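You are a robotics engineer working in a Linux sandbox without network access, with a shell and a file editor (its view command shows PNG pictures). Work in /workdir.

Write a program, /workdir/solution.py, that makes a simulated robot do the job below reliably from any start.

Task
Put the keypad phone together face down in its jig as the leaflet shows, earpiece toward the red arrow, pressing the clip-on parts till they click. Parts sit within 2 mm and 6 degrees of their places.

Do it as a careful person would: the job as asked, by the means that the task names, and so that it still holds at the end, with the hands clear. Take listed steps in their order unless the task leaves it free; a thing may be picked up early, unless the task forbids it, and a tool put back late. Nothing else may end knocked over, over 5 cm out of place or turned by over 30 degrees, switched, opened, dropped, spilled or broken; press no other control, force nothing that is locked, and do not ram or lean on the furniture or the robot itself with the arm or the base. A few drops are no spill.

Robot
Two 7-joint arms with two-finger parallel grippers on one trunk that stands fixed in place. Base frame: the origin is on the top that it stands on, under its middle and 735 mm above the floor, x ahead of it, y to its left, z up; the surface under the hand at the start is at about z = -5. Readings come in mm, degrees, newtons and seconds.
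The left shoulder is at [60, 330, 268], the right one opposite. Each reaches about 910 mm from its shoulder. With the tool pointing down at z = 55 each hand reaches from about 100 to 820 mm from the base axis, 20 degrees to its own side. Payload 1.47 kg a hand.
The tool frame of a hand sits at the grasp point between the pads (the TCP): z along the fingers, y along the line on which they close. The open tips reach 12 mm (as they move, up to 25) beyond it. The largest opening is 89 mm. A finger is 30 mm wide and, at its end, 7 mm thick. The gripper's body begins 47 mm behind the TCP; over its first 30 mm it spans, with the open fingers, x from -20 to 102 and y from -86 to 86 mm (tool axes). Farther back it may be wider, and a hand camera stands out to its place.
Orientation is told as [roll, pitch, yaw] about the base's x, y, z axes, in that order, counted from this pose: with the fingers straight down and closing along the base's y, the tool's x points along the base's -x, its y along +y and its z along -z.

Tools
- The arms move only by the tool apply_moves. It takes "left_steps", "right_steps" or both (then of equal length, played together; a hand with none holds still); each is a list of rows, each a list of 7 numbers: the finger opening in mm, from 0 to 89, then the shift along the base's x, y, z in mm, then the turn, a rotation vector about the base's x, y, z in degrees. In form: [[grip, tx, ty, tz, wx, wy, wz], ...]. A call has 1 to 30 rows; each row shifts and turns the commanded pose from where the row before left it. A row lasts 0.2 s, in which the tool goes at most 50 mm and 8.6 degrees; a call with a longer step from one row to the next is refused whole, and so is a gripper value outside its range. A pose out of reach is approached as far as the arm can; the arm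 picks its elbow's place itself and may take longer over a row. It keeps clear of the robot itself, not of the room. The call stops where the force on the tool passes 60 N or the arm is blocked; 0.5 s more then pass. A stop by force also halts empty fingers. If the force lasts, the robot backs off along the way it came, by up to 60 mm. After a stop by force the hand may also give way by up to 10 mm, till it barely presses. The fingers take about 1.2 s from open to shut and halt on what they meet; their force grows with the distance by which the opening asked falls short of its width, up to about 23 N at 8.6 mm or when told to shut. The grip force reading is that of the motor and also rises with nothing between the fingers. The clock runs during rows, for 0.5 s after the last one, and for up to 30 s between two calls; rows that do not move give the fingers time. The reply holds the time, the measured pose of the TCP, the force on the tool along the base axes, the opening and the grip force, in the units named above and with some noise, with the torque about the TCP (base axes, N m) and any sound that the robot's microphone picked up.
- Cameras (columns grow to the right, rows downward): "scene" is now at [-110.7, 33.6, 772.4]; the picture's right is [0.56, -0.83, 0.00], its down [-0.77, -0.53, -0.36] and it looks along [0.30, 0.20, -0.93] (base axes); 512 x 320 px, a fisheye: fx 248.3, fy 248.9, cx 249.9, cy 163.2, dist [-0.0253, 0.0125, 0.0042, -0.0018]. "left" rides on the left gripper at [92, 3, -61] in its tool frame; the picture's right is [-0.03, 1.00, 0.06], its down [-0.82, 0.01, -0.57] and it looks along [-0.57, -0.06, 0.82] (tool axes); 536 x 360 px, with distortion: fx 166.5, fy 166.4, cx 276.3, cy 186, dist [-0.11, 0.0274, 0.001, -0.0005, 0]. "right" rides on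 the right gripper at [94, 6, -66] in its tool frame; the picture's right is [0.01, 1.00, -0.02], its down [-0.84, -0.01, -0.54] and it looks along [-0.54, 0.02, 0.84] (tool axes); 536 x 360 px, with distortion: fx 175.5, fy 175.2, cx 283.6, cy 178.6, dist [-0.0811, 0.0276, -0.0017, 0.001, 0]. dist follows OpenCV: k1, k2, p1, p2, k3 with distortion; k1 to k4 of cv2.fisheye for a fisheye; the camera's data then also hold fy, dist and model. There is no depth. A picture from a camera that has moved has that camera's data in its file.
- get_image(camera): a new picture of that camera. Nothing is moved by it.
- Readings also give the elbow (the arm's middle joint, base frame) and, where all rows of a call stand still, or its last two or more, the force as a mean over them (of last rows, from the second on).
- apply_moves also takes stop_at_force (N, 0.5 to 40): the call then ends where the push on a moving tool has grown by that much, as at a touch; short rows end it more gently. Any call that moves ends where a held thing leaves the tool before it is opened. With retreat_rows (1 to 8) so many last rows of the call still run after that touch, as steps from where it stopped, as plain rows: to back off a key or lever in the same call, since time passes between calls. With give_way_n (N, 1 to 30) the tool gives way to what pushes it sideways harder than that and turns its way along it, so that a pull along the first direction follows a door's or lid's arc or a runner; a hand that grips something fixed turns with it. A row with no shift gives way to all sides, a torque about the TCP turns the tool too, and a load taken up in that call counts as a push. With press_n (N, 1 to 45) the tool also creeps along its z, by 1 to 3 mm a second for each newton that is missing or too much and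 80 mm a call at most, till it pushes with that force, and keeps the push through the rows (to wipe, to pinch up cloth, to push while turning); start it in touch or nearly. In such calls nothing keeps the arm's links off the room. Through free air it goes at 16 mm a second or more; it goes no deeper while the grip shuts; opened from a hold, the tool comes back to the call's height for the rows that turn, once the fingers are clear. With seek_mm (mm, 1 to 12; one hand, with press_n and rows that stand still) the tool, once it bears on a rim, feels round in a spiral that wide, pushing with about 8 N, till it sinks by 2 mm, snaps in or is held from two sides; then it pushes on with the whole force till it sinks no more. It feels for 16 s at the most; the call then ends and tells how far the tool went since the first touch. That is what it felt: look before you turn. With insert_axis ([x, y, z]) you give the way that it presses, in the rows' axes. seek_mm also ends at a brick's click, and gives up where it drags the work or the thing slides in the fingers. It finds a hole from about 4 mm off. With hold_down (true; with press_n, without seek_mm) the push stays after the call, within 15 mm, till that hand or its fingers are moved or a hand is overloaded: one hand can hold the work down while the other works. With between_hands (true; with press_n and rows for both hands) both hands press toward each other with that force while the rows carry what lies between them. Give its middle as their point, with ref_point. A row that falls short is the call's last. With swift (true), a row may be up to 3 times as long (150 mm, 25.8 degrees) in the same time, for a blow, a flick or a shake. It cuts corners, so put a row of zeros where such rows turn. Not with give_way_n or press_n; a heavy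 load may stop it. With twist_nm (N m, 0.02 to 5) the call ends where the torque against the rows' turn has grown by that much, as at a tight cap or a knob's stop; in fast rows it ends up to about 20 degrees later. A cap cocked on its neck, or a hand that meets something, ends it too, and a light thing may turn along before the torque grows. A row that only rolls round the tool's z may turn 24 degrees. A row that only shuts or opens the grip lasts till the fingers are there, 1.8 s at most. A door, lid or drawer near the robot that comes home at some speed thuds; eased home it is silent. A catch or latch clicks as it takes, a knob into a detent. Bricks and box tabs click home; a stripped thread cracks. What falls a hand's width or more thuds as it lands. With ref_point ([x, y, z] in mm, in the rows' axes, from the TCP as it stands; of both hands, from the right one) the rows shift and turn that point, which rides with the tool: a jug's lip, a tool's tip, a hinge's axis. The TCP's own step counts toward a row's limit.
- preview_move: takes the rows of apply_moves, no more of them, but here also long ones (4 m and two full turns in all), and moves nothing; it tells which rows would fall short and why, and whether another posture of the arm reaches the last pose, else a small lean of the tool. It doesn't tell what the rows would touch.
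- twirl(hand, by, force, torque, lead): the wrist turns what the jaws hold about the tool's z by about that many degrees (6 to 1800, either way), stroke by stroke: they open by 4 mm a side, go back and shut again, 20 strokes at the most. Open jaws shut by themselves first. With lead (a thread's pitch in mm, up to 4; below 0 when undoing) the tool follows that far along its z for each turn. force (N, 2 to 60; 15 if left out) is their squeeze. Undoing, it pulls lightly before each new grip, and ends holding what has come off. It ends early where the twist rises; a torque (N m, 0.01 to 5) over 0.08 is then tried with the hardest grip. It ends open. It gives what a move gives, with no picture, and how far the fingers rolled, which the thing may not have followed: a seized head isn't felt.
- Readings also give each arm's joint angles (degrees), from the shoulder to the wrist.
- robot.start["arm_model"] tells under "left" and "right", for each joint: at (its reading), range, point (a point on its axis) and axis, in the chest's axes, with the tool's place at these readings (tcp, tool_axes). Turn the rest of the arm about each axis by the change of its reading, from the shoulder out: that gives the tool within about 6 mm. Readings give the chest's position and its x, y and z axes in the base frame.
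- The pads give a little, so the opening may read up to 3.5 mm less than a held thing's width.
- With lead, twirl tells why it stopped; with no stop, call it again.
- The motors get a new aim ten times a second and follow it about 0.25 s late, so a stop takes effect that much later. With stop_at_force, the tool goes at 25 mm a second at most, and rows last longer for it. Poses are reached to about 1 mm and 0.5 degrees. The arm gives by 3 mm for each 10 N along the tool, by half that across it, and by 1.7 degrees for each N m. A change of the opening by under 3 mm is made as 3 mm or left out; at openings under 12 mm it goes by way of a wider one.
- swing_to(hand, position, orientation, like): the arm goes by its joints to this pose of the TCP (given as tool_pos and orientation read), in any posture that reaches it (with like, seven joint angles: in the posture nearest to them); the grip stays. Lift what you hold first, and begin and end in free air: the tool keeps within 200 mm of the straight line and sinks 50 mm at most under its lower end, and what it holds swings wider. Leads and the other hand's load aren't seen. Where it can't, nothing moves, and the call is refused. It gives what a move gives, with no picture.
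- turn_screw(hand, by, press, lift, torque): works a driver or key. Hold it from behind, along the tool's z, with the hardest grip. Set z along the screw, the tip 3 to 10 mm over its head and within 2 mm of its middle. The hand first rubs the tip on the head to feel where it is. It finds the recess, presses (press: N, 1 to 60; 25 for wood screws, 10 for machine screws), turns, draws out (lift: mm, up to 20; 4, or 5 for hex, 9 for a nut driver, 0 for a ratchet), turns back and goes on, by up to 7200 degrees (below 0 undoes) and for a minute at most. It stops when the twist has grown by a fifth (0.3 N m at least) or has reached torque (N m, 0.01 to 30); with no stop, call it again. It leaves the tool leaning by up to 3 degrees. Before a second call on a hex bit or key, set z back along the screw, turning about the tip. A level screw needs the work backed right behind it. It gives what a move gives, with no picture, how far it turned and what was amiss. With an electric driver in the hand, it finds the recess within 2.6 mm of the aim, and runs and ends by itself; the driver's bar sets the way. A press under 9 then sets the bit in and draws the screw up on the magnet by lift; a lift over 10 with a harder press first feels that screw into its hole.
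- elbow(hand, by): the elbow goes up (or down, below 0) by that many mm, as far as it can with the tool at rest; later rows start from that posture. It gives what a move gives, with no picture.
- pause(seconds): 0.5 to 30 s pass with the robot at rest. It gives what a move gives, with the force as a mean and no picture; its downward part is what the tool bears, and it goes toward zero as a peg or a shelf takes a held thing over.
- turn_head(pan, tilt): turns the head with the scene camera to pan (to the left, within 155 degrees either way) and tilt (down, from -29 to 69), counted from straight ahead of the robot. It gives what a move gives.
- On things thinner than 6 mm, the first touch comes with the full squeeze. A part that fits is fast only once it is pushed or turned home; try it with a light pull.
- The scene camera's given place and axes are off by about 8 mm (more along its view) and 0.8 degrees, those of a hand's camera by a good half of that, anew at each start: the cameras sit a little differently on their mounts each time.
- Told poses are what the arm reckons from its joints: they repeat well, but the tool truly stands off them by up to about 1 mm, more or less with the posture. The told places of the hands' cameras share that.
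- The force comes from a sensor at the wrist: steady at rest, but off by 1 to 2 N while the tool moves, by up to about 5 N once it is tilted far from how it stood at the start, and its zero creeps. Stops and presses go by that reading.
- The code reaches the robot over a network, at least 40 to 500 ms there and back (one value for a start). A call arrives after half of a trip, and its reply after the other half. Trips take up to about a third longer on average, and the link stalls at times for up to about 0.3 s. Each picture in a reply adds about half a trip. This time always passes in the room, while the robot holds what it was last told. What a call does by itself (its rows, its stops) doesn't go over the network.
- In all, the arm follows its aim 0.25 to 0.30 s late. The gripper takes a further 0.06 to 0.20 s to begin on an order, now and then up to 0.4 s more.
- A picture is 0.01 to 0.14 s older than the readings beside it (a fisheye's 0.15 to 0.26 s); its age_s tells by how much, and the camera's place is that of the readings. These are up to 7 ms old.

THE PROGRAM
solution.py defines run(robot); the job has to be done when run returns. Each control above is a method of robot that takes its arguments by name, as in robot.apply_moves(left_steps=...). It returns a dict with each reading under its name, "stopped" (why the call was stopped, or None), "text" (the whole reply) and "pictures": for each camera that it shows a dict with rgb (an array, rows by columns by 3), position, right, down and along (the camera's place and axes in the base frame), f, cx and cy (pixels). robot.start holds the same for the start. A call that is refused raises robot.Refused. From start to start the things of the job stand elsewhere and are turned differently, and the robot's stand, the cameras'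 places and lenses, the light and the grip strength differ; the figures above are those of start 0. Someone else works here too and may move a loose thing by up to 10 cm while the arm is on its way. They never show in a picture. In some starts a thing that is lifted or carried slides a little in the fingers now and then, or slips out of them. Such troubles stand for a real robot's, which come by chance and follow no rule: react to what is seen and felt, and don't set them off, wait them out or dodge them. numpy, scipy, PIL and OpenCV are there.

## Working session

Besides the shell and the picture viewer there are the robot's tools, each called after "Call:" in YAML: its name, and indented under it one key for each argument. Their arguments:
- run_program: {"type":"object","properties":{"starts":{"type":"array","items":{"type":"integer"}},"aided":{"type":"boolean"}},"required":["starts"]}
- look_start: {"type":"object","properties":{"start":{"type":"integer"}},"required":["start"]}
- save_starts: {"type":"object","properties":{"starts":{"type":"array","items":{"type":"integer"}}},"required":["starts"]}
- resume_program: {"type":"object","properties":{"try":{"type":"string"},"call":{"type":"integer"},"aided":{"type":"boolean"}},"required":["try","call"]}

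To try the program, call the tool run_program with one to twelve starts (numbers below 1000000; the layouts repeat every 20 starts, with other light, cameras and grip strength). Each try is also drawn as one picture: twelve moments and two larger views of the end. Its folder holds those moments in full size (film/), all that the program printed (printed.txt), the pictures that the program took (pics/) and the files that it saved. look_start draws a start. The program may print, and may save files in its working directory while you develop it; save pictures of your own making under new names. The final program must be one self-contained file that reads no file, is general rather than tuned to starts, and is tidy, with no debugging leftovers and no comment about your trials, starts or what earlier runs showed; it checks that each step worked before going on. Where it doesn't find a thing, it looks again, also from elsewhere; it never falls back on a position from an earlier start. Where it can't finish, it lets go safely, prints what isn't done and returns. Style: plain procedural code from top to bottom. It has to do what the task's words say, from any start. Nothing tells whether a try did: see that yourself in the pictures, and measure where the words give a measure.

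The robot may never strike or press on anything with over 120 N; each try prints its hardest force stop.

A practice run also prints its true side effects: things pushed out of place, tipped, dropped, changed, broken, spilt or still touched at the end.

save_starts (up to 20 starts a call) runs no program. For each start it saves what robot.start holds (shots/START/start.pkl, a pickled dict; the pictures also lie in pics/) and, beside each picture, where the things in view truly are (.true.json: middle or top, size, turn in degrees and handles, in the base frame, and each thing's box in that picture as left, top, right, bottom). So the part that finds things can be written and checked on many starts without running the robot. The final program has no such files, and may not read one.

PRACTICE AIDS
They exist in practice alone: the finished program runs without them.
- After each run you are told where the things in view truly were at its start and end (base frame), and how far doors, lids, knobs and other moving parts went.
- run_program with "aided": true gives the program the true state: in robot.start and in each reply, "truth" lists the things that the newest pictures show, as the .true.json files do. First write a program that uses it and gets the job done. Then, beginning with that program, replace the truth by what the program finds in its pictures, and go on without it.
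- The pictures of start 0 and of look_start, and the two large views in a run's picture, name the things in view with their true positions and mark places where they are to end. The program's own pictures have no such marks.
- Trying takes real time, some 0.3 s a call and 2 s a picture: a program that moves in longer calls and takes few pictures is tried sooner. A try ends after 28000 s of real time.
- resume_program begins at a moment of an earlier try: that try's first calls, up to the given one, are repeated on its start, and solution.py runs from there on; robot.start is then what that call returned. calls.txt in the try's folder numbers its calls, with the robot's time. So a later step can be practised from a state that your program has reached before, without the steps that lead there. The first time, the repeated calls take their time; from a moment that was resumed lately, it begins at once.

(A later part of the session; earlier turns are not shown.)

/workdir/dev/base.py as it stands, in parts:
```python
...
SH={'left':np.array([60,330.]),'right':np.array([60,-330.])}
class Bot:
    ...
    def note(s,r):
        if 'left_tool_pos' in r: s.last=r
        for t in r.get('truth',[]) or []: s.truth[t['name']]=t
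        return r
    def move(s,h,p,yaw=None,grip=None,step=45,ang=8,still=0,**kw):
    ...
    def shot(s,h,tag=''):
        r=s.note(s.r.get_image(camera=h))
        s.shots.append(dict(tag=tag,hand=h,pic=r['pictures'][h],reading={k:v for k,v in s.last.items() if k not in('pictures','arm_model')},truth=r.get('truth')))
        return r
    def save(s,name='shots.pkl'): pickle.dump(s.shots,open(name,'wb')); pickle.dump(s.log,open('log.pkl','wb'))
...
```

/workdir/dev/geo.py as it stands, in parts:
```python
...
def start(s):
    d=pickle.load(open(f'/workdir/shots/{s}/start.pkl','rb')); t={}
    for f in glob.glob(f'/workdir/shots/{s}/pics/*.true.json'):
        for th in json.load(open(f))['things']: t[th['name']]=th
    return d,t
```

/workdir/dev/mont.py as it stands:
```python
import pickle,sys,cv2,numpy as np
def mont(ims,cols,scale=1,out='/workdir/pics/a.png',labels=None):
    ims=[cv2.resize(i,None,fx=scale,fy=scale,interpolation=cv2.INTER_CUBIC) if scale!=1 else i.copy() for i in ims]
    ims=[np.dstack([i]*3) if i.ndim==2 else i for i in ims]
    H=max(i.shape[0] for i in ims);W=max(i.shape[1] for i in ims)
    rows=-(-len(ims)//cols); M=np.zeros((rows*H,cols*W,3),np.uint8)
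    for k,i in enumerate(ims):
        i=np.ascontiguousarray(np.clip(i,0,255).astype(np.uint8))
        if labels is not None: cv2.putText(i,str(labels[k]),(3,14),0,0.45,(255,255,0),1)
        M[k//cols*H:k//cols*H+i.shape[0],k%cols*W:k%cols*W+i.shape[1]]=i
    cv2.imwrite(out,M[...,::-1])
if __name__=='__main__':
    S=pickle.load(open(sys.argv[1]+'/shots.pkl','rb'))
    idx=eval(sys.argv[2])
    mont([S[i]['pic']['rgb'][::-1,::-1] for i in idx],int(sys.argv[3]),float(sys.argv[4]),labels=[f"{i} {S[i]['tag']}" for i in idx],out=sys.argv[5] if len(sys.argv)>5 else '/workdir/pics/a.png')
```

```bash
cd /workdir && ls start0/pics runs/007_start52 runs/007_start52/film | head -60; cat dev/orth.py; python3 -c "
import sys;sys.path.insert(0,'dev')
import geo
d,T=geo.start(52)
for k,t in T.items(): print(t)
print({k:v for k,v in d.items() if k not in ('pictures','arm_model')})
print(d['arm_model'])
"
```

```text
runs/007_start52:
calls.txt
film
film.png
log.pkl
pics
printed.txt
shots.pkl
solution.py

runs/007_start52/film:
00_0s.png
01_16s.png
02_40s.png
03_58s.png
04_83s.png
05_101s.png
06_129s.png
07_153s.png
08_190s.png
09_224s.png
10_278s.png
11_317s.png

start0/pics:
000_left.json
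000_left.png
000_right.json
000_right.png
000_scene.json
000_scene.png
import sys;sys.path.insert(0,'/workdir/dev')
from geo import *; from mont import mont
S=pickle.load(open('/workdir/dev/s52.pkl','rb'))
d,T=start(52)
def frame(n,z):
    a=np.radians(T[n]['yaw']); return np.array([*T[n]['centre'][:2],z]),np.array([np.cos(a),np.sin(a),0]),np.array([-np.sin(a),np.cos(a),0])
def orth(n,z,k=10,idx=None,gain=1,mean=True):
    c,u,v=frame(n,z); W,H=np.array(T[n]['size'][:2])+14
    ims=[]
    for i,s in enumerate(S):
        if (idx is None and s['tag']==n) or (idx and i in idx):
            im=plane(s['pic'],c-v*H/2-u*W/2,v/k,u/k,int(H*k),int(W*k)).astype(float); m=cv2.erode((im.sum(2)>0).astype(np.uint8),np.ones((15,15)))
            im[m==0]=np.nan; ims.append(im)
    im=np.clip(np.nan_to_num((np.nanmean if mean else np.nanmedian)(ims,0))*gain,0,255).astype(np.uint8)
    for y in range(-90,91,5):
        X=int((y+H/2)*k); cv2.line(im,(X,0),(X,12),(255,0,0)); 
        if y%10==0: cv2.putText(im,str(y),(X-10,26),0,0.45,(255,0,0))
        for x in range(-60,61,5): cv2.circle(im,(X,int((x+W/2)*k)),1,(0,255,255),-1)
    for x in range(-60,61,10): cv2.putText(im,str(x),(2,int((x+W/2)*k)+4),0,0.45,(255,0,0))
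    return im
if __name__=='__main__':
    mont([orth('front shell',15,12,gain=1.9),orth('green circuit board',15,12,gain=1.3)],1)
    mont([orth('rear frame',27,12,gain=1.9),orth('rear frame',20.5,12,gain=1.9)],1,out='/workdir/pics/b.png')
    mont([orth('phone jig',24,9,mean=False),orth('orange back cover',21,12)],1,out='/workdir/pics/c.png')
{'name': 'front shell', 'centre': [346.0, 91.0, 19.0], 'size': [56.0, 126.0, 11.0], 'yaw': 95.0, 'tilt': 0, 'foot_top_z': [13.0, 24.0], 'box': [166, 65, 217, 143]}
{'name': 'display', 'centre': [295.0, 196.0, 17.0], 'size': [46.0, 40.0, 8.0], 'yaw': -102.0, 'tilt': 0, 'foot_top_z': [13.0, 21.0], 'box': [236, 57, 268, 90]}
{'name': 'keypad', 'centre': [370.0, 189.0, 17.0], 'size': [46.0, 38.0, 8.0], 'yaw': -91.0, 'tilt': 0, 'foot_top_z': [13.0, 21.0], 'box': [235, 108, 262, 130]}
{'name': 'round menu key', 'centre': [303.0, 267.0, 17.0], 'size': [19.0, 19.0, 8.0], 'yaw': -96.0, 'tilt': 0, 'foot_top_z': [13.0, 21.0], 'box': [288, 73, 301, 85]}
{'name': 'green call key', 'centre': [357.0, 261.0, 17.0], 'size': [13.0, 12.0, 8.0], 'yaw': -96.0, 'tilt': 0, 'foot_top_z': [13.0, 21.0], 'box': [285, 108, 294, 116]}
{'name': 'red call key', 'centre': [412.0, 256.0, 17.0], 'size': [13.0, 12.0, 8.0], 'yaw': -96.0, 'tilt': 0, 'foot_top_z': [13.0, 21.0], 'box': [282, 138, 289, 146]}
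{'name': 'earpiece', 'centre': [434.0, 180.0, 16.0], 'size': [16.0, 7.0, 6.0], 'yaw': -112.0, 'tilt': 0, 'foot_top_z': [13.0, 18.0], 'box': [241, 150, 250, 156]}
{'name': 'green circuit board', 'centre': [301.0, -123.0, 15.0], 'size': [50.0, 120.0, 4.0], 'yaw': 69.0, 'tilt': 0, 'foot_top_z': [13.0, 17.0], 'box': [42, 34, 89, 122]}
{'name': 'camera', 'centre': [425.0, -128.0, 16.0], 'size': [12.0, 12.0, 6.0], 'yaw': -117.0, 'tilt': 0, 'foot_top_z': [13.0, 19.0], 'box': [90, 149, 99, 156]}
{'name': 'ringer speaker', 'centre': [430.0, -202.0, 16.0], 'size': [30.0, 14.0, 6.0], 'yaw': 57.0, 'tilt': 0, 'foot_top_z': [13.0, 18.0], 'box': [52, 149, 71, 162]}
{'name': 'rear frame', 'centre': [304.0, -214.0, 19.0], 'size': [56.0, 126.0, 14.0], 'yaw': 68.0, 'tilt': 0, 'foot_top_z': [13.0, 26.0], 'box': [-41, 21, 42, 126]}
{'name': 'small battery', 'centre': [423.0, -284.0, 16.0], 'size': [38.0, 58.0, 6.0], 'yaw': 169.0, 'tilt': 0, 'foot_top_z': [13.0, 19.0], 'box': [-16, 139, 39, 164]}
{'name': 'orange back cover', 'centre': [286.0, -297.0, 17.0], 'size': [56.0, 126.0, 8.0], 'yaw': 80.0, 'tilt': 0, 'foot_top_z': [13.0, 22.0], 'box': [-25, 98, -15, 113]}
{'name': 'keypad phone leaflet', 'centre': [627.0, -73.0, 128.0], 'size': [416.0, 191.0, 263.0], 'yaw': -96.0, 'tilt': 0, 'foot_top_z': [-3.0, 260.0], 'box': [-62, 187, 236, 396]}
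{'name': 'phone jig', 'centre': [354.0, -15.0, 14.0], 'size': [104.0, 172.0, 19.0], 'yaw': -96.0, 'tilt': 0, 'foot_top_z': [5.0, 24.0], 'box': [94, 54, 175, 161]}
{'name': 'keypad phone parts board', 'centre': [359.0, -15.0, 8.0], 'size': [700.0, 300.0, 23.0], 'yaw': -96.0, 'tilt': 0, 'foot_top_z': [-3.0, 20.0], 'box': [-59, -33, 346, 197]}
{'stopped': None, 'text': 'time_s: 0.0\nleft_tool_pos: [415.0, 206.4, 296.1]\nleft_orientation: [0.0, 0.1, 0.1]\nleft_force: [0.0, 0.0, 0.0]\nleft_torque: [0.0, 0.0, 0.0]\nleft_grip_width: 88.9\nleft_finger_force: 0.0\nleft_joint angles: [71.1, -28.6, -42.1, 124.9, -19.1, 77.9, -143.0]\nleft_elbow: [59.1, 442.1, 544.1]\nright_tool_pos: [434.0, -161.3, 251.2]\nright_orientation: [0.0, 0.0, 0.0]\nright_force: [0.0, 0.0, 0.0]\nright_torque: [0.0, 0.0, 0.0]\nright_grip_width: 88.9\nright_finger_force: 0.1\nright_joint angles: [66.8, -15.9, -38.8, 125.8, -10.7, 67.1, -146.7]\nright_elbow: [74.1, -381.1, 560.9]\nchest position: [-0.0, 0.0, 268.0]\nchest axes: [[1.0, -0.0001, 0.0], [0.0001, 1.0, 0.0], [0.0, 0.0, 1.0]]\nhead pan, tilt: [-22.1, 40.9]', 'time_s': 0.0, 'left_tool_pos': [415.0, 206.4, 296.1], 'left_orientation': [0.0, 0.1, 0.1], 'left_force': [0.0, 0.0, 0.0], 'left_torque': [0.0, 0.0, 0.0], 'left_grip_width': 88.9, 'left_finger_force': 0.0, 'left_joint angles': [71.1, -28.6, -42.1, 124.9, -19.1, 77.9, -143.0], 'left_elbow': [59.1, 442.1, 544.1], 'right_tool_pos': [434.0, -161.3, 251.2], 'right_orientation': [0.0, 0.0, 0.0], 'right_force': [0.0, 0.0, 0.0], 'right_torque': [0.0, 0.0, 0.0], 'right_grip_width': 88.9, 'right_finger_force': 0.1, 'right_joint angles': [66.8, -15.9, -38.8, 125.8, -10.7, 67.1, -146.7], 'right_elbow': [74.1, -381.1, 560.9], 'chest position': [-0.0, 0.0, 268.0], 'chest axes': [[1.0, -0.0001, 0.0], [0.0001,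 1.0, 0.0], [0.0, 0.0, 1.0]], 'head pan, tilt': [-22.1, 40.9]}
{'left': {'at': [71.09, -28.6, -42.06, 124.9, -19.14, 77.88, -142.96], 'range': [[-175.0, 175.0], [-116.0, 118.0], [-175.0, 175.0], [-3.0, 181.0], [-175.0, 175.0], [-95.0, 178.0], [-175.0, 175.0]], 'point': [[60.0, 330.0, 0.0], [60.0, 330.0, 0.0], [14.6, 462.7, 257.3], [58.9, 441.7, 275.9], [354.3, 251.8, 275.3], [354.3, 251.8, 275.3], [415.0, 206.2, 178.2]], 'axis': [[0.0, 0.0, -1.0], [0.946, 0.3241, 0.0], [0.1551, -0.4528, -0.878], [0.5117, 0.7971, -0.3207], [-0.7818, 0.5868, 0.2109], [0.6002, 0.7998, -0.0003], [0.001, -0.0004, 1.0]], 'slides': [False, False, False, False, False, False, False], 'tcp': [414.8, 206.3, 28.4], 'tool_axes': [[-1.0, -0.0026, 0.001], [-0.0026, 1.0, 0.0004], [-0.001, 0.0004, -1.0]]}, 'right': {'at': [66.76, -15.9, -38.75, 125.76, -10.71, 67.14, -146.7], 'range': [[-175.0, 175.0], [-116.0, 118.0], [-175.0, 175.0], [-3.0, 181.0], [-175.0, 175.0], [-95.0, 178.0], [-175.0, 175.0]], 'point': [[60.0, -330.0, 0.0], [60.0, -330.0, 0.0], [28.3, -403.7, 281.8], [74.1, -380.5, 293.0], [370.5, -203.1, 230.0], [370.5, -203.1, 230.0], [433.9, -161.3, 133.0]], 'axis': [[0.0, 0.0, 1.0], [-0.9189, 0.3946, 0.0], [-0.1081, -0.2517, 0.9618], [-0.479, 0.8609, 0.1715], [0.77, 0.5059, -0.3888], [-0.549, 0.8358, 0.0002], [-0.0004, 0.0, -1.0]], 'slides': [False, False, False, False, False, False, False], 'tcp': [433.9, -161.3, -16.8], 'tool_axes': [[-1.0, -0.0001, 0.0004], [-0.0001, 1.0, 0.0], [-0.0004, 0.0, -1.0]]}}
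```

View /workdir/start0/pics/000_right.png

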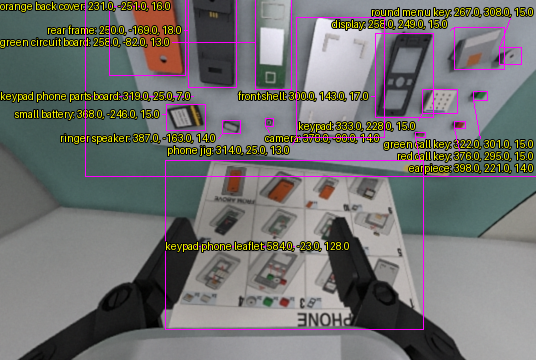

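```bash
cd /workdir && cat > dev/e4.py <<'EOF'
def tip(w): return 12+np.sqrt(55**2-(35.465-(89-w)/2)**2)-42.04
def tail(r):
    t=r['text']; L=[l for l in t.split('\n') if not l.startswith(('left_','right_','chest','head','time_s'))]; return ' | '.join(L)
def brief(b,h,t):
    r=b.last; print(t,r[h+'_tool_pos'],r[h+'_orientation'],'F',r[h+'_force'],'g',r[h+'_grip_width'],r[h+'_finger_force'],r['time_s'],tail(r))
def sync(b,h): b.p[h]=np.array(b.last[h+'_tool_pos'])
def tr(b,n):
    t=b.truth[n]; return n,t['centre'],t['yaw'],t['tilt'],t['foot_top_z']
def run(robot):
    b=Bot(robot); T=dict(b.truth)
    J=np.array(T['phone jig']['centre']); a=T['phone jig']['yaw']+90; zb=T['phone jig']['foot_top_z'][0]
    ex=np.array([np.cos(np.radians(a)),np.sin(np.radians(a))]); ey=np.array([-ex[1],ex[0]])
    b.move('right',[400,-260,300],-20); h='left'
    b.move(h,[J[0],J[1],120],a)
    for w in (80,46,15,0):
        b.move(h,[J[0],J[1],zb+16+30],grip=w,still=5); brief(b,h,'above')
        b.move(h,[J[0],J[1],zb+16+tip(w)+4])
        b.move(h,[J[0],J[1],zb+16+tip(w)-6],step=0.7,stop_at_force=3); brief(b,h,f'touch {w} exp {zb+16+tip(w):.1f}')
        if w==15:
            for f in (3,10,20):
                b.note(robot.apply_moves(left_steps=[[w,0,0,0,0,0,0]]*5,press_n=f)); brief(b,h,f'press {f}')
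            print(sorted(b.last)); sync(b,h)
        b.move(h,[J[0],J[1],zb+16+30]); brief(b,h,'up')
    for n,seat,wd,gz,rel in (('front shell',(0,0,0),56,0.8,0),):
        t=T[n]; c=np.array(t['centre'][:2]); y=t['yaw']+90; 
        y0=(y+rel+30)%360-30; z0=t['foot_top_z'][0]
        b.move(h,[*b.p[h][:2],zb+80]); b.move(h,[*c,zb+80],y0,grip=wd+10); b.shot(h,n+' before')
        b.move(h,[*c,z0+gz+tip(wd)],step=10); brief(b,h,'down')
        b.move(h,b.p[h],grip=0); brief(b,h,'grip'); b.shot(h,n+' gripped'); print(tr(b,n))
        b.move(h,[*c,zb+70],step=15); brief(b,h,'lifted'); b.shot(h,n+' lifted'); print(tr(b,n))
        tg=J[:2]+ex*seat[1]-ey*seat[0]
        b.move(h,[*tg,zb+70],a+rel); brief(b,h,'over'); b.shot(h,n+' over'); print(tr(b,n))
        zt=zb+16+seat[2]+gz+tip(wd)
        b.move(h,[*tg,zt+6],step=10); brief(b,h,'near'); b.shot(h,n+' near'); print(tr(b,n))
        b.note(robot.apply_moves(left_steps=[[0,0,0,0,0,0,0]]*3,press_n=8,seek_mm=3)); brief(b,h,f'seek exp {zt:.1f}'); sync(b,h)
        b.shot(h,n+' in'); print(tr(b,n),tr(b,'phone jig'))
        b.move(h,b.p[h],grip=wd+8); brief(b,h,'open')
        b.move(h,[*tg,zb+80]); b.shot(h,n+' done'); print(tr(b,n))
    b.save()
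EOF
cat dev/base.py dev/e4.py > solution.py
```

```text
(no output)
```

Call:
run_program:
  starts: [52]
  aided: true

```text
start 52: the program ran to its end; ended at 81 s after 38 calls; force stops 0; side effects: none; picture: runs/008_start52/film.png
truly, at the start (base frame, mm): front shell middle [346.0, 91.0, 19.0], turned 95.0 degrees; display middle [295.0, 196.0, 17.0], turned -102.0 degrees; keypad middle [370.0, 189.0, 17.0], turned -91.0 degrees; round menu key middle [303.0, 267.0, 17.0], turned -96.0 degrees; green call key middle [357.0, 261.0, 17.0], turned -96.0 degrees; red call key middle [412.0, 256.0, 17.0], turned -96.0 degrees; earpiece middle [434.0, 180.0, 16.0], turned -112.0 degrees; green circuit board middle [301.0, -123.0, 15.0], turned 69.0 degrees; camera middle [425.0, -128.0, 16.0], turned -117.0 degrees; ringer speaker middle [430.0, -202.0, 16.0], turned 57.0 degrees; rear frame middle [304.0, -214.0, 19.0], turned 68.0 degrees; small battery middle [423.0, -284.0, 16.0], turned 169.0 degrees; orange back cover middle [286.0, -297.0, 17.0], turned 80.0 degrees; keypad phone leaflet middle [627.0, -73.0, 128.0], turned -96.0 degrees; phone jig middle [354.0, -15.0, 14.0], turned -96.0 degrees; keypad phone parts board middle [359.0, -15.0, 8.0], turned -96.0 degrees
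truly, at the end (base frame, mm): front shell middle [346.0, 71.0, 23.0], turned 69.0 degrees; display middle [296.0, 196.0, 17.0], turned -102.0 degrees; keypad middle [370.0, 189.0, 17.0], turned -91.0 degrees; green call key middle [357.0, 261.0, 17.0], turned -96.0 degrees; red call key middle [412.0, 256.0, 17.0], turned -96.0 degrees; earpiece middle [434.0, 180.0, 16.0], turned -112.0 degrees; green circuit board middle [301.0, -123.0, 15.0], turned 69.0 degrees; camera middle [425.0, -129.0, 16.0], turned -117.0 degrees; ringer speaker middle [431.0, -202.0, 16.0], turned 57.0 degrees; rear frame middle [304.0, -214.0, 19.0], turned 68.0 degrees; small battery middle [423.0, -284.0, 16.0], turned 169.0 degrees; orange back cover middle [286.0, -297.0, 17.0], turned 80.0 degrees; phone jig middle [355.0, -15.0, 14.0], turned -96.0 degrees; keypad phone parts board middle [360.0, -15.0, 8.0], turned -96.0 degrees; keypad phone leaflet middle [627.0, -73.0, 128.0], turned -96.0 degrees
left hand): the force on the tool changed by as much as was asked; the commanded pose now lies on the row's line, as far along as the tool got
up [353.9, -13.9, 50.0] [0.1, 0.1, -6.0] F [0.2, 0.0, 0.0] g 0.0 23.3 38.8 left joints allow a turn about the tool's z of: [30.0, -350.0]
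down [346.7, 91.6, 35.3] [0.0, 0.1, -175.0] F [0.1, -0.1, 0.3] g 66.1 0.0 48.1 left joints allow a turn about the tool's z of: [210.0, -170.0]
grip [346.5, 91.5, 35.5] [0.1, 0.1, -175.0] F [0.2, -0.2, 0.9] g 56.0 26.9 50.3 left joints allow a turn about the tool's z of: [210.0, -170.0]
('front shell', [346.0, 91.0, 19.0], 95.0, 0, [13.0, 24.0])
lifted [347.3, 92.0, 75.2] [0.1, 0.2, -175.0] F [0.2, 0.3, -0.3] g 56.0 26.8 52.4 left joints allow a turn about the tool's z of: [260.0, -120.0]
('front shell', [347.0, 91.0, 58.0], 95.0, 0, [52.0, 64.0])
!! left_elbow: [99.0, 288.0, 559.9]
right_tool_pos: [399.8, -260.3, 300.1]
right_orientation: [-0.1, 0.0, -20.0]
right_force: [0.0, 0.0, 0.0]
right_torque: [0.0, -0.01, 0.0]
right_grip_width: 88.9
right_finger_force: 0.0
right_joint angles: [54.7, -32.2, -33.7, 129.0, -17.5, 79.2, -131.4]
right_elbow: [15.0, -443.9, 539.1]
left joints allow a turn about the tool's z of: [170.0, -170.0]
chest position: [-0.0, 0.0, 268.0]
chest axes: [[1.0, 0.0, 0.0], [0.0, 1.0, 0.0], [0.0, 0.0, 1.0]]
head pan, tilt: [-22.1, 40.9]
stopped in row 6 (left hand): the held thing left the tool; the commanded pose is now the measured one
over [348.4, 67.0, 74.5] [0.0, 0.0, 141.3] F [0.3, 0.1, -0.1] g 37.1 0.9 54.8 left joints allow a turn about the tool's z of: [170.0, -170.0] | stopped in row 6 (left hand): the held thing left the tool; the commanded pose is now the measured one
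('front shell', [345.0, 71.0, 23.0], 69.0, 6, [13.0, 33.0])
near [354.1, -14.8, 49.2] [0.0, 0.0, 141.3] F [0.0, 0.2, 0.3] g 0.0 14.7 58.0 left joints allow a turn about the tool's z of: [190.0, -210.0]
('front shell', [345.0, 71.0, 23.0], 69.0, 6, [13.0, 33.0])
seek exp 43.4 [354.8, -13.5, 45.1] [0.3, 0.1, 142.3] F [-2.5, -1.2, 9.2] g 0.0 22.1 76.4 left joints allow a turn about the tool's z of: [190.0, -210.0] | the left tool went since the first touch: [0.6, 1.3, 0.0]
('front shell', [346.0, 71.0, 23.0], 69.0, 6, [13.0, 33.0]) ('phone jig', [355.0, -15.0, 14.0], -96.0, 0, [5.0, 24.0])
open [354.5, -13.6, 44.8] [0.3, 0.0, 142.2] F [-0.1, -0.1, 0.2] g 63.7 0.0 79.6 left joints allow a turn about the tool's z of: [190.0, -210.0]
('front shell', [346.0, 71.0, 23.0], 69.0, 6, [13.0, 33.0])
```

```bash
cd /workdir && head -30 runs/008_start52/printed.txt | cut -c1-330
```

```text
above [354.1, -14.4, 51.1] [-0.1, 0.0, -6.0] F [-0.1, -0.3, 0.0] g 80.1 0.0 6.2 left joints allow a turn about the tool's z of: [30.0, -350.0]
touch 80 exp 36.4 [353.9, -15.2, 36.3] [0.0, 0.0, -5.9] F [-0.3, 0.0, 0.6] g 80.1 0.4 10.1 left joints allow a turn about the tool's z of: [30.0, -350.0] | stopped in row 10 (left hand): the force on the tool changed by as much as was asked; the commanded pose now lies on the row's line, as far along as the tool got
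up [353.6, -14.0, 50.8] [0.0, 0.0, -6.0] F [0.1, 0.1, -0.3] g 80.1 0.0 11.2 left joints allow a turn about the tool's z of: [30.0, -350.0]
above [354.0, -14.2, 51.1] [-0.1, 0.0, -6.0] F [0.1, 0.0, 0.1] g 45.8 0.1 13.9 left joints allow a turn about the tool's z of: [30.0, -350.0]
touch 46 exp 44.2 [354.5, -14.8, 44.2] [0.0, 0.0, -6.0] F [0.1, 0.0, 0.7] g 45.8 0.2 17.9 left joints allow a turn about the tool's z of: [30.0, -350.0] | stopped in row 10 (left hand): the force on the tool changed by as much as was asked; the commanded pose now lies on the row's line, as far along as the tool got
up [353.3, -14.5, 50.6] [0.0, 0.0, -6.0] F [0.1, -0.1, 0.2] g 45.8 0.0 19.1 left joints allow a turn about the tool's z of: [30.0, -350.0]
above [353.5, -14.6, 50.8] [-0.1, 0.0, -6.0] F [0.0, -0.1, 0.1] g 14.7 0.1 21.8 left joints allow a turn about the tool's z of: [30.0, -350.0]
touch 15 exp 45.9 [353.9, -14.7, 45.9] [0.0, 0.0, -6.0] F [-0.2, 0.2, 0.4] g 14.7 0.1 25.5 left joints allow a turn about the tool's z of: [30.0, -350.0] | stopped in row 9 (left hand): the force on the tool changed by as much as was asked; the commanded pose now lies on the row's line, as far along as the tool got
press 3 [353.9, -14.8, 45.9] [0.0, 0.1, -6.0] F [-0.8, 0.9, 3.1] g 15.0 0.5 27.4 left joints allow a turn about the tool's z of: [30.0, -350.0]
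press 10 [353.9, -14.8, 45.8] [0.0, 0.1, -6.0] F [-3.1, 3.6, 10.4] g 15.0 0.5 29.3 left joints allow a turn about the tool's z of: [30.0, -350.0]
press 20 [353.9, -15.2, 45.8] [0.2, 0.1, -6.0] F [-6.5, 7.0, 20.6] g 16.1 2.2 31.3 left joints allow a turn about the tool's z of: [30.0, -350.0]
['chest axes', 'chest position', 'head pan, tilt', "left joints allow a turn about the tool's z of", 'left_elbow', 'left_finger_force', 'left_force', 'left_grip_width', 'left_joint angles', 'left_mean force', 'left_orientation', 'left_tool_pos', 'left_torque', 'pictures', 'right_elbow', 'right_finger_force', 'right_force', 'righ
up [353.4, -15.2, 45.7] [0.2, 0.1, -6.0] F [-2.2, 1.5, 6.1] g 14.7 0.0 32.4 left joints allow a turn about the tool's z of: [30.0, -350.0]
above [353.7, -15.7, 45.0] [0.0, 0.1, -6.1] F [-1.0, -1.3, 3.3] g 0.0 21.9 34.9 left joints allow a turn about the tool's z of: [30.0, -350.0]
touch 0 exp 45.2 [353.7, -15.6, 45.0] [0.1, 0.1, -6.0] F [-0.1, -0.1, 1.1] g 0.0 22.6 37.7 left joints allow a turn about the tool's z of: [30.0, -350.0] | stopped in row 4 (left hand): the force on the tool changed by as much as was asked; the commanded pose now lies on the row's line, as far along as the tool got
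up [353.9, -13.9, 50.0] [0.1, 0.1, -6.0] F [0.2, 0.0, 0.0] g 0.0 23.3 38.8 left joints allow a turn about the tool's z of: [30.0, -350.0]
down [346.7, 91.6, 35.3] [0.0, 0.1, -175.0] F [0.1, -0.1, 0.3] g 66.1 0.0 48.1 left joints allow a turn about the tool's z of: [210.0, -170.0]
grip [346.5, 91.5, 35.5] [0.1, 0.1, -175.0] F [0.2, -0.2, 0.9] g 56.0 26.9 50.3 left joints allow a turn about the tool's z of: [210.0, -170.0]
('front shell', [346.0, 91.0, 19.0], 95.0, 0, [13.0, 24.0])
lifted [347.3, 92.0, 75.2] [0.1, 0.2, -175.0] F [0.2, 0.3, -0.3] g 56.0 26.8 52.4 left joints allow a turn about the tool's z of: [260.0, -120.0]
('front shell', [347.0, 91.0, 58.0], 95.0, 0, [52.0, 64.0])
!! left_elbow: [99.0, 288.0, 559.9]
right_tool_pos: [399.8, -260.3, 300.1]
right_orientation: [-0.1, 0.0, -20.0]
right_force: [0.0, 0.0, 0.0]
right_torque: [0.0, -0.01, 0.0]
right_grip_width: 88.9
right_finger_force: 0.0
right_joint angles: [54.7, -32.2, -33.7, 129.0, -17.5, 79.2, -131.4]
right_elbow: [15.0, -443.9, 539.1]
```

View /workdir/runs/008_start52/film.png

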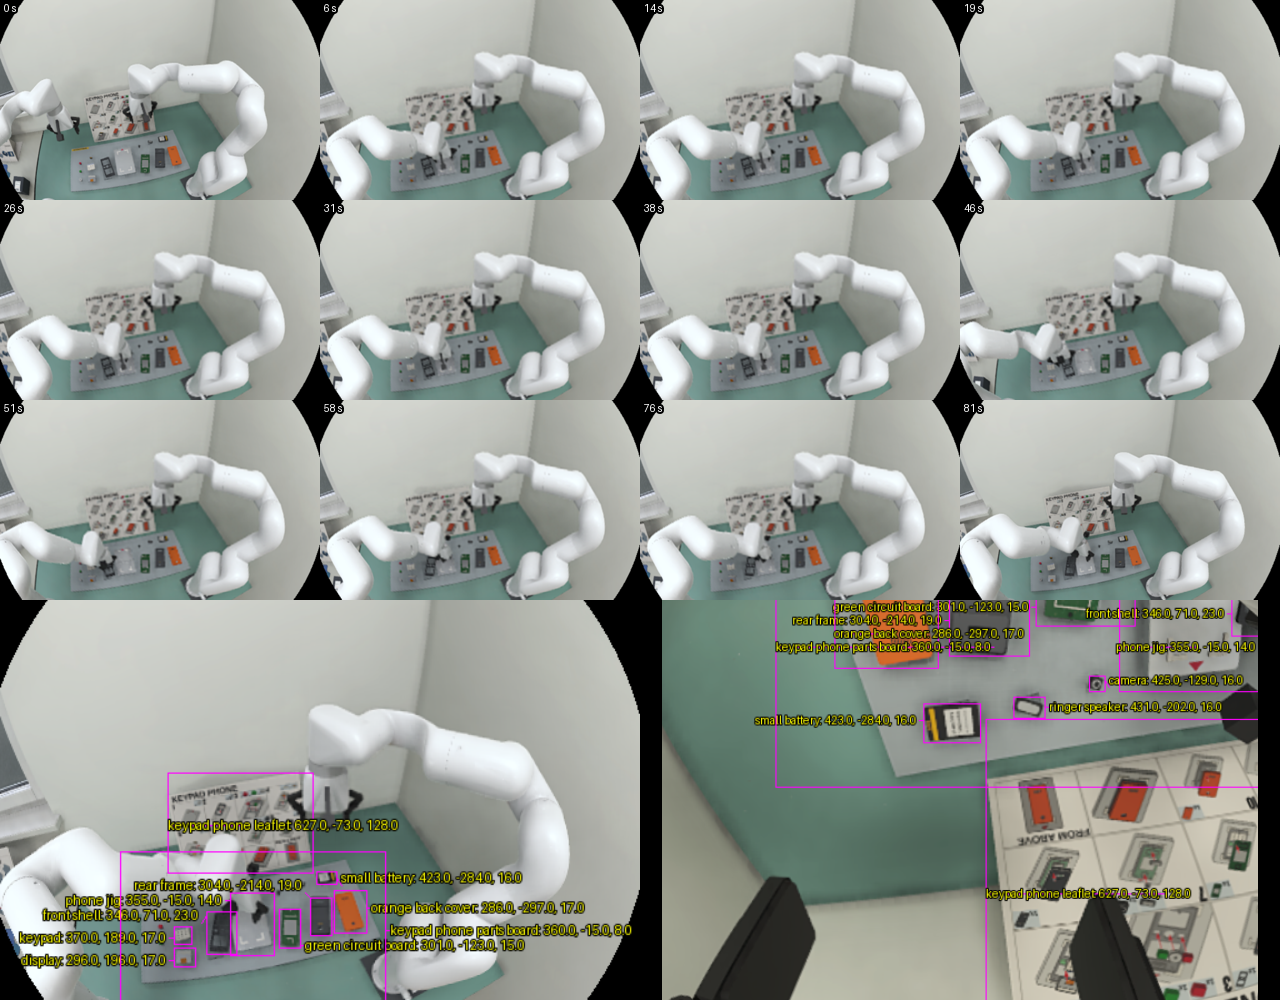

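```bash
cd /workdir && python3 dev/mont.py runs/008_start52 "[0,1,2,3]" 2 1.5
```

```text
(no output)
```

View /workdir/pics/a.png

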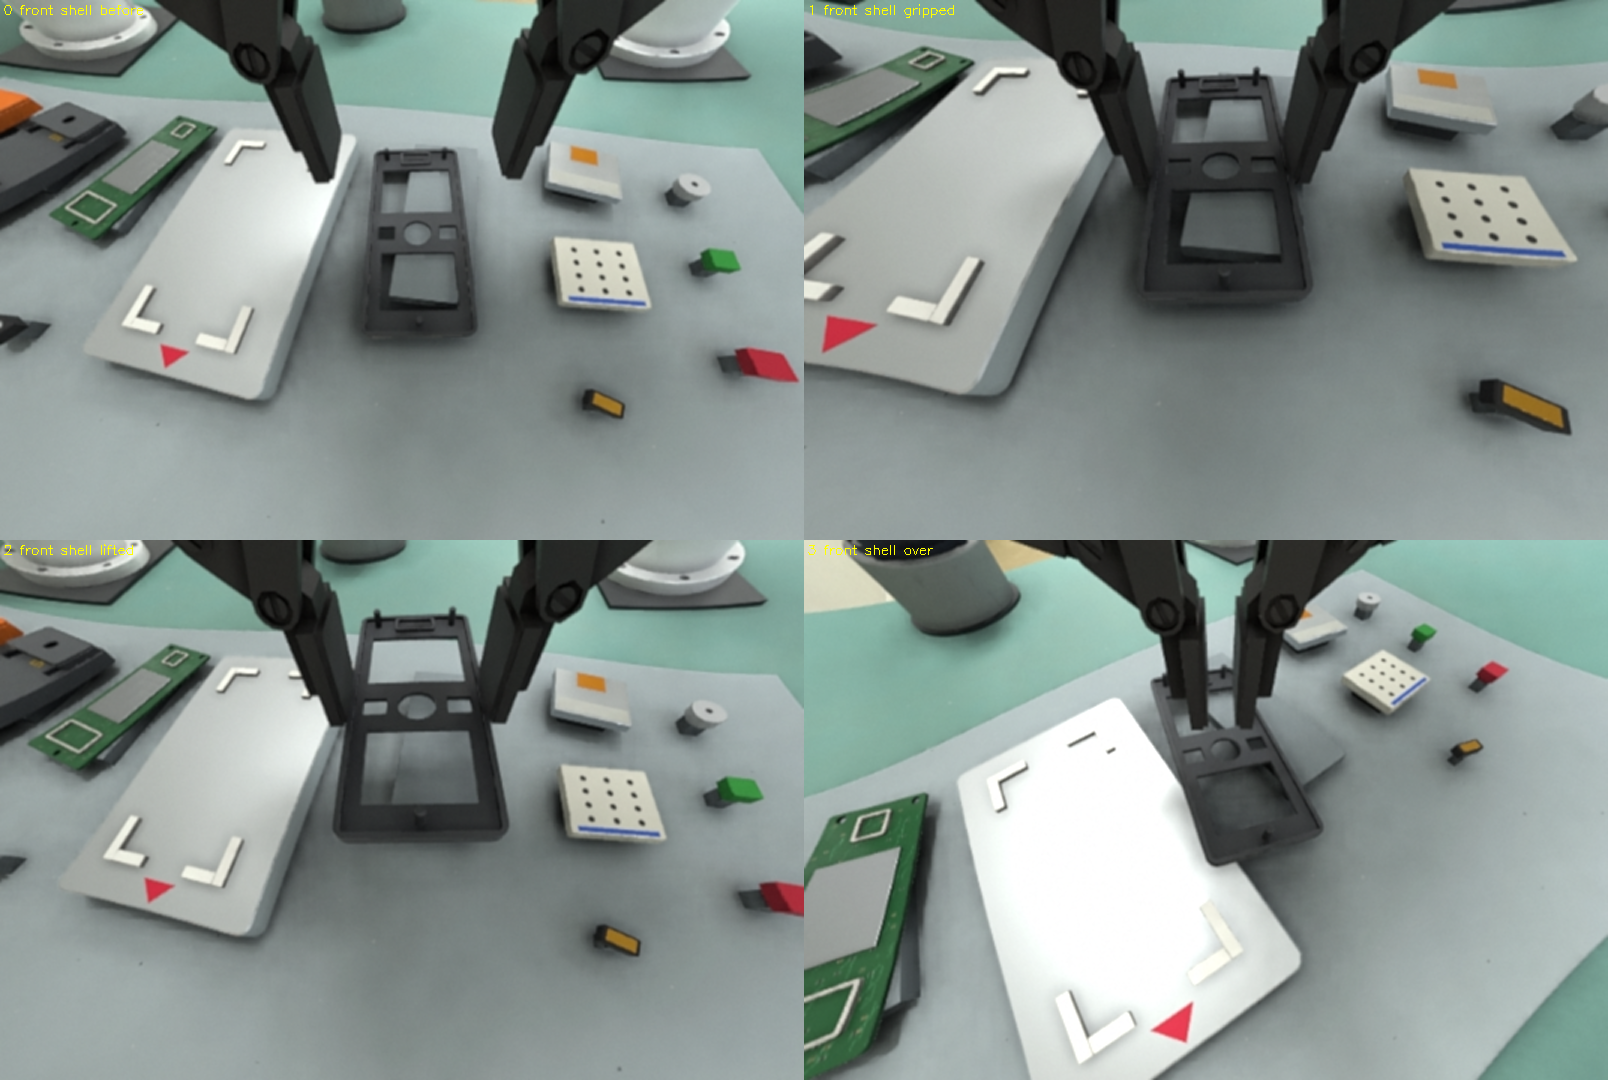

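```bash
cd /workdir
cat > dev/e5.py <<'EOF'
def tip(w): return 12+np.sqrt(55**2-(35.465-(89-w)/2)**2)-42.04
def tail(r):
    t=r['text']; L=[l[:110] for l in t.split('\n') if not l.startswith(('left_','right_','chest','head','time_s','left joints','right joints'))]; return ' | '.join(L)
def brief(b,h,t):
    r=b.last; print('  ',t,r[h+'_tool_pos'],r[h+'_orientation'],'F',r[h+'_force'],'g',r[h+'_grip_width'],r[h+'_finger_force'],r['time_s'],tail(r))
def sync(b,h): b.p[h]=np.array(b.last[h+'_tool_pos'])-np.array(b.last[h+'_force'])*[.15,.15,.3]
def tr(b,n):
    t=b.truth[n]; return t['centre'],t['yaw'],t['tilt'],t['foot_top_z']
# name, seat, width, tip height, rel yaws, tcp offset y, release extra, press
SPEC=[('front shell',(0,0,0),56,0.8,(0,180),0,8,8),
('red call key',(-17.5,-4,0),12,4.6,(90,270),0,5,6),('green call key',(17.5,-4,0),12,4.6,(90,270),0,5,6),('round menu key',(0,-4,0),19,4.0,(90,270),0,5,6),
('keypad',(0,-33.5,0),46,4.6,(0,180),0,6,6),('display',(0,28.5,0),46,4.6,(0,180),0,6,6),('earpiece',(0,55,1.6),16,3,(0,),9.3,3,6),
('green circuit board',(0,0,8),50,-2,(0,180),0,6,8),('ringer speaker',(0,-42,9.6),30,2.6,(0,180),0,6,8),('camera',(0,46,9.6),12,2.6,(0,180),0,6,8),
('rear frame',(0,0,4),56,1,(0,180),0,6,20),('small battery',(0,2,11.5),38,1.5,(0,180),0,6,8),('orange back cover',(0,0,11.5),56,1,(0,180),0,6,20)]
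def run(robot):
    b=Bot(robot); b.note(robot.turn_head(pan=0,tilt=68))
    PARK={'left':([400,300,300],0),'right':([400,-230,300],0)}
    for h in PARK: b.move(h,*PARK[h]); b.shot(h,'park')
    b.shot('scene','scene'); T=b.truth; zb=T['phone jig']['foot_top_z'][0]; h=None
    for n,seat,wd,gz,rels,off,ext,F in SPEC:
      for attempt in range(3):
        b.shot('scene','scene'); c=np.array(T[n]['centre'][:2])
        D={k:np.linalg.norm(c-SH[k]) for k in SH}; hn=min(D,key=D.get)
        if D[hn]<225: hn=max(D,key=D.get)
        if h and h!=hn: b.move(h,[*b.p[h][:2],150]); b.move(h,*PARK[h])
        h=hn; lo=-35 if h=='left' else -315; mid=130 if h=='left' else -140
        def wrap(y): return (y-lo)%360+lo
        a=T['phone jig']['yaw']+90
        rel=min(rels,key=lambda r:max(abs(wrap(T[n]['yaw']+90+r)-mid)*1.1,abs(wrap(a+r)-mid)))
        for k in range(2):
            t=T[n]; y=t['yaw']+90; c=np.array(t['centre'][:2])+off*np.array([np.cos(np.radians(y)),np.sin(np.radians(y))]); z0=t['foot_top_z'][0]
            b.move(h,[*c,zb+70],wrap(y+rel),grip=wd+12); b.shot(h,n+' before')
        print(n,h,'rel',rel,tr(b,n))
        b.move(h,[*c,z0+gz+tip(wd)],step=10)
        b.move(h,b.p[h],grip=0); brief(b,h,'grip'); b.shot(h,n+' gripped')
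        r=b.move(h,[*c,zb+70],step=15)
        if r['stopped']: b.move(h,[*b.p[h][:2],zb+70],grip=80); b.shot(h,n+' lost'); print('LOST',tr(b,n)); continue
        b.shot(h,n+' lifted'); print('   lifted',tr(b,n))
        J=np.array(T['phone jig']['centre']); a=T['phone jig']['yaw']+90
        ex=np.array([np.cos(np.radians(a)),np.sin(np.radians(a))]); ey=np.array([-ex[1],ex[0]])
        tg=J[:2]+ex*(seat[1]+off)-ey*seat[0]
        r=b.move(h,[*tg,zb+70],wrap(a+rel))
        if r['stopped']: b.move(h,[*b.p[h][:2],zb+70],grip=80); b.shot(h,n+' lost'); print('LOST',tr(b,n)); continue
        b.shot(h,n+' over')
        zt=zb+16+seat[2]+gz+tip(wd)
        b.move(h,[*tg,zt+8],step=10); brief(b,h,'near'); b.shot(h,n+' near'); print('   near',tr(b,n))
        b.note(robot.apply_moves(**{h+'_steps':[[0,0,0,0,0,0,0]]*3},press_n=3)); brief(b,h,f'press exp {zt:.1f}')
        b.note(robot.apply_moves(**{h+'_steps':[[0,0,0,0,0,0,0]]*3},press_n=F,seek_mm=3)); brief(b,h,f'seek exp {zt:.1f}'); sync(b,h)
        b.shot(h,n+' in'); print('   in',tr(b,n),tr(b,'phone jig'))
        b.note(robot.apply_moves(**{h+'_steps':[[0,0,0,0,0,0,0]]*3},press_n=1)); sync(b,h)
        b.move(h,b.p[h],grip=wd+ext); brief(b,h,'open')
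        b.move(h,[*tg,zb+80],step=10); b.shot(h,n+' done'); d=np.array(T[n]['centre'][:2])-T['phone jig']['centre'][:2]; print('   DONE',round(-d@ey,1),round(d@ex,1),tr(b,n))
        break
    b.save()
EOF
cat dev/base.py dev/e5.py > solution.py
```

```text
(no output)
```

Call:
run_program:
  starts: [0]
  aided: true

```text
start 0: the program ran to its end; ended at 596 s after 345 calls; force stops 2, the hardest at 121 N; side effects: none; picture: runs/009_start0/film.png
truly, at the start (base frame, mm): front shell middle [300.0, 143.0, 17.0], turned 91.0 degrees; display middle [258.0, 249.0, 15.0], turned 103.0 degrees; keypad middle [333.0, 228.0, 15.0], turned -92.0 degrees; round menu key middle [267.0, 308.0, 15.0], turned -97.0 degrees; green call key middle [322.0, 301.0, 15.0], turned -97.0 degrees; red call key middle [376.0, 295.0, 15.0], turned -97.0 degrees; earpiece middle [398.0, 221.0, 14.0], turned -97.0 degrees; green circuit board middle [258.0, -82.0, 13.0], turned -94.0 degrees; camera middle [378.0, -90.0, 14.0], turned 65.0 degrees; ringer speaker middle [387.0, -163.0, 14.0], turned 68.0 degrees; rear frame middle [250.0, -169.0, 18.0], turned 83.0 degrees; small battery middle [368.0, -246.0, 15.0], turned 7.0 degrees; orange back cover middle [231.0, -251.0, 16.0], turned -96.0 degrees; keypad phone leaflet middle [584.0, -23.0, 128.0], turned -96.0 degrees; phone jig middle [314.0, 25.0, 13.0], turned -97.0 degrees; keypad phone parts board middle [319.0, 25.0, 7.0], turned -97.0 degrees
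truly, at the end (base frame, mm): front shell middle [326.0, 55.0, 25.0], turned -90.0 degrees; keypad middle [285.0, 59.0, 32.0], turned -99.0 degrees; red call key middle [376.0, 275.0, 7.0], turned -98.0 degrees; green circuit board middle [323.0, 38.0, 32.0], turned -73.0 degrees; ringer speaker middle [331.0, -56.0, 6.0], turned 48.0 degrees; rear frame middle [327.0, 73.0, 35.0], turned -93.0 degrees; small battery middle [330.0, 74.0, 41.0], turned -93.0 degrees; orange back cover middle [320.0, -12.0, 22.0], turned -88.0 degrees; phone jig middle [326.0, 55.0, 13.0], turned -90.0 degrees; keypad phone parts board middle [321.0, 27.0, 7.0], turned -97.0 degrees; keypad phone leaflet middle [584.0, -23.0, 128.0], turned -96.0 degrees
2.0])
   open [316.0, 26.9, 54.3] [-2.3, 1.2, -5.8] F [-0.1, 0.0, 0.0] g 62.1 0.1 523.3 stops so far: 2, the hardest at 121 N
   DONE -1.0 -0.1 ([317.0, 27.0, 40.0], -96.0, 8, [24.0, 55.0])
small battery right rel 180 ([370.0, -244.0, 15.0], 7.0, 0, [11.0, 18.0])
   grip [369.9, -243.8, 36.6] [-2.4, 1.0, -81.7] F [0.0, 0.1, 0.3] g 38.1 22.9 532.5 stops so far: 2, the hardest at 121 N
   lifted ([369.0, -244.0, 52.0], 8.0, 0, [48.0, 55.0])
   near [320.9, 28.1, 72.0] [-2.5, 0.7, 174.5] F [0.9, -2.0, 13.4] g 38.1 23.0 539.1 stops so far: 2, the hardest at 121 N
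   near ([320.0, 29.0, 50.0], -95.0, 1, [46.0, 54.0])
   press exp 56.0 [319.8, 26.6, 72.2] [-2.5, 1.0, 174.5] F [1.0, 0.5, 2.3] g 38.1 23.0 540.7 stops so far: 2, the hardest at 121 N
   seek exp 56.0 [315.8, 25.0, 65.8] [-1.7, 1.5, 174.5] F [0.4, 0.1, 1.8] g 38.1 22.7 552.2 the right tool went since the first touch: [-3.9, -1.6, -6.1] | stops so far: 2, the hardest at 121 N | stopped in row 3 (right hand): it sank and bears again, or is held from two sides; the commanded pose is now t
   in ([315.0, 26.0, 44.0], -95.0, 2, [40.0, 48.0]) ([317.0, 26.0, 13.0], -97.0, 0, [3.0, 22.0])
   open [315.8, 25.0, 65.9] [-1.7, 1.5, 174.5] F [0.1, 0.1, 0.0] g 44.0 0.1 555.5 stops so far: 2, the hardest at 121 N
   DONE 0.1 -1.0 ([316.0, 26.0, 44.0], -95.0, 3, [39.0, 49.0])
orange back cover left rel 180 ([233.0, -249.0, 16.0], -95.0, 0, [12.0, 20.0])
   grip [232.5, -249.8, 34.1] [0.2, -2.0, 177.8] F [0.2, 0.4, -0.3] g 55.9 22.9 574.3 stops so far: 2, the hardest at 121 N
   lifted ([233.0, -250.0, 54.0], -92.0, 0, [50.0, 58.0])
   near [317.8, 21.3, 70.3] [0.2, -1.8, 175.8] F [-2.4, -4.6, 16.3] g 55.9 22.3 580.0 stops so far: 2, the hardest at 121 N
   near ([318.0, 21.0, 47.0], -94.0, 2, [40.0, 54.0])
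   press exp 53.1 [317.4, 22.4, 70.5] [0.6, -1.5, 175.7] F [0.5, -6.6, 3.5] g 55.9 22.3 581.7 stops so far: 2, the hardest at 121 N
   seek exp 53.1 [317.0, 17.9, 62.9] [-8.2, -0.5, 176.9] F [0.1, -1.1, 1.6] g 55.9 22.9 590.4 the left tool went since the first touch: [-0.4, -4.2, -7.5] | stops so far: 2, the hardest at 121 N | stopped in row 3 (left hand): it sank and bears again, or is held from two sides; the commanded pose is now th
   in ([318.0, 21.0, 41.0], -93.0, 12, [30.0, 52.0]) ([326.0, 55.0, 13.0], -90.0, 0, [3.0, 22.0])
   open [316.9, 17.4, 62.5] [-8.3, -0.5, 177.0] F [0.3, 0.4, 0.4] g 62.4 0.1 593.8 stops so far: 2, the hardest at 121 N
   DONE 67.2 2.2 ([320.0, -12.0, 22.0], -88.0, 33, [3.0, 41.0])
```

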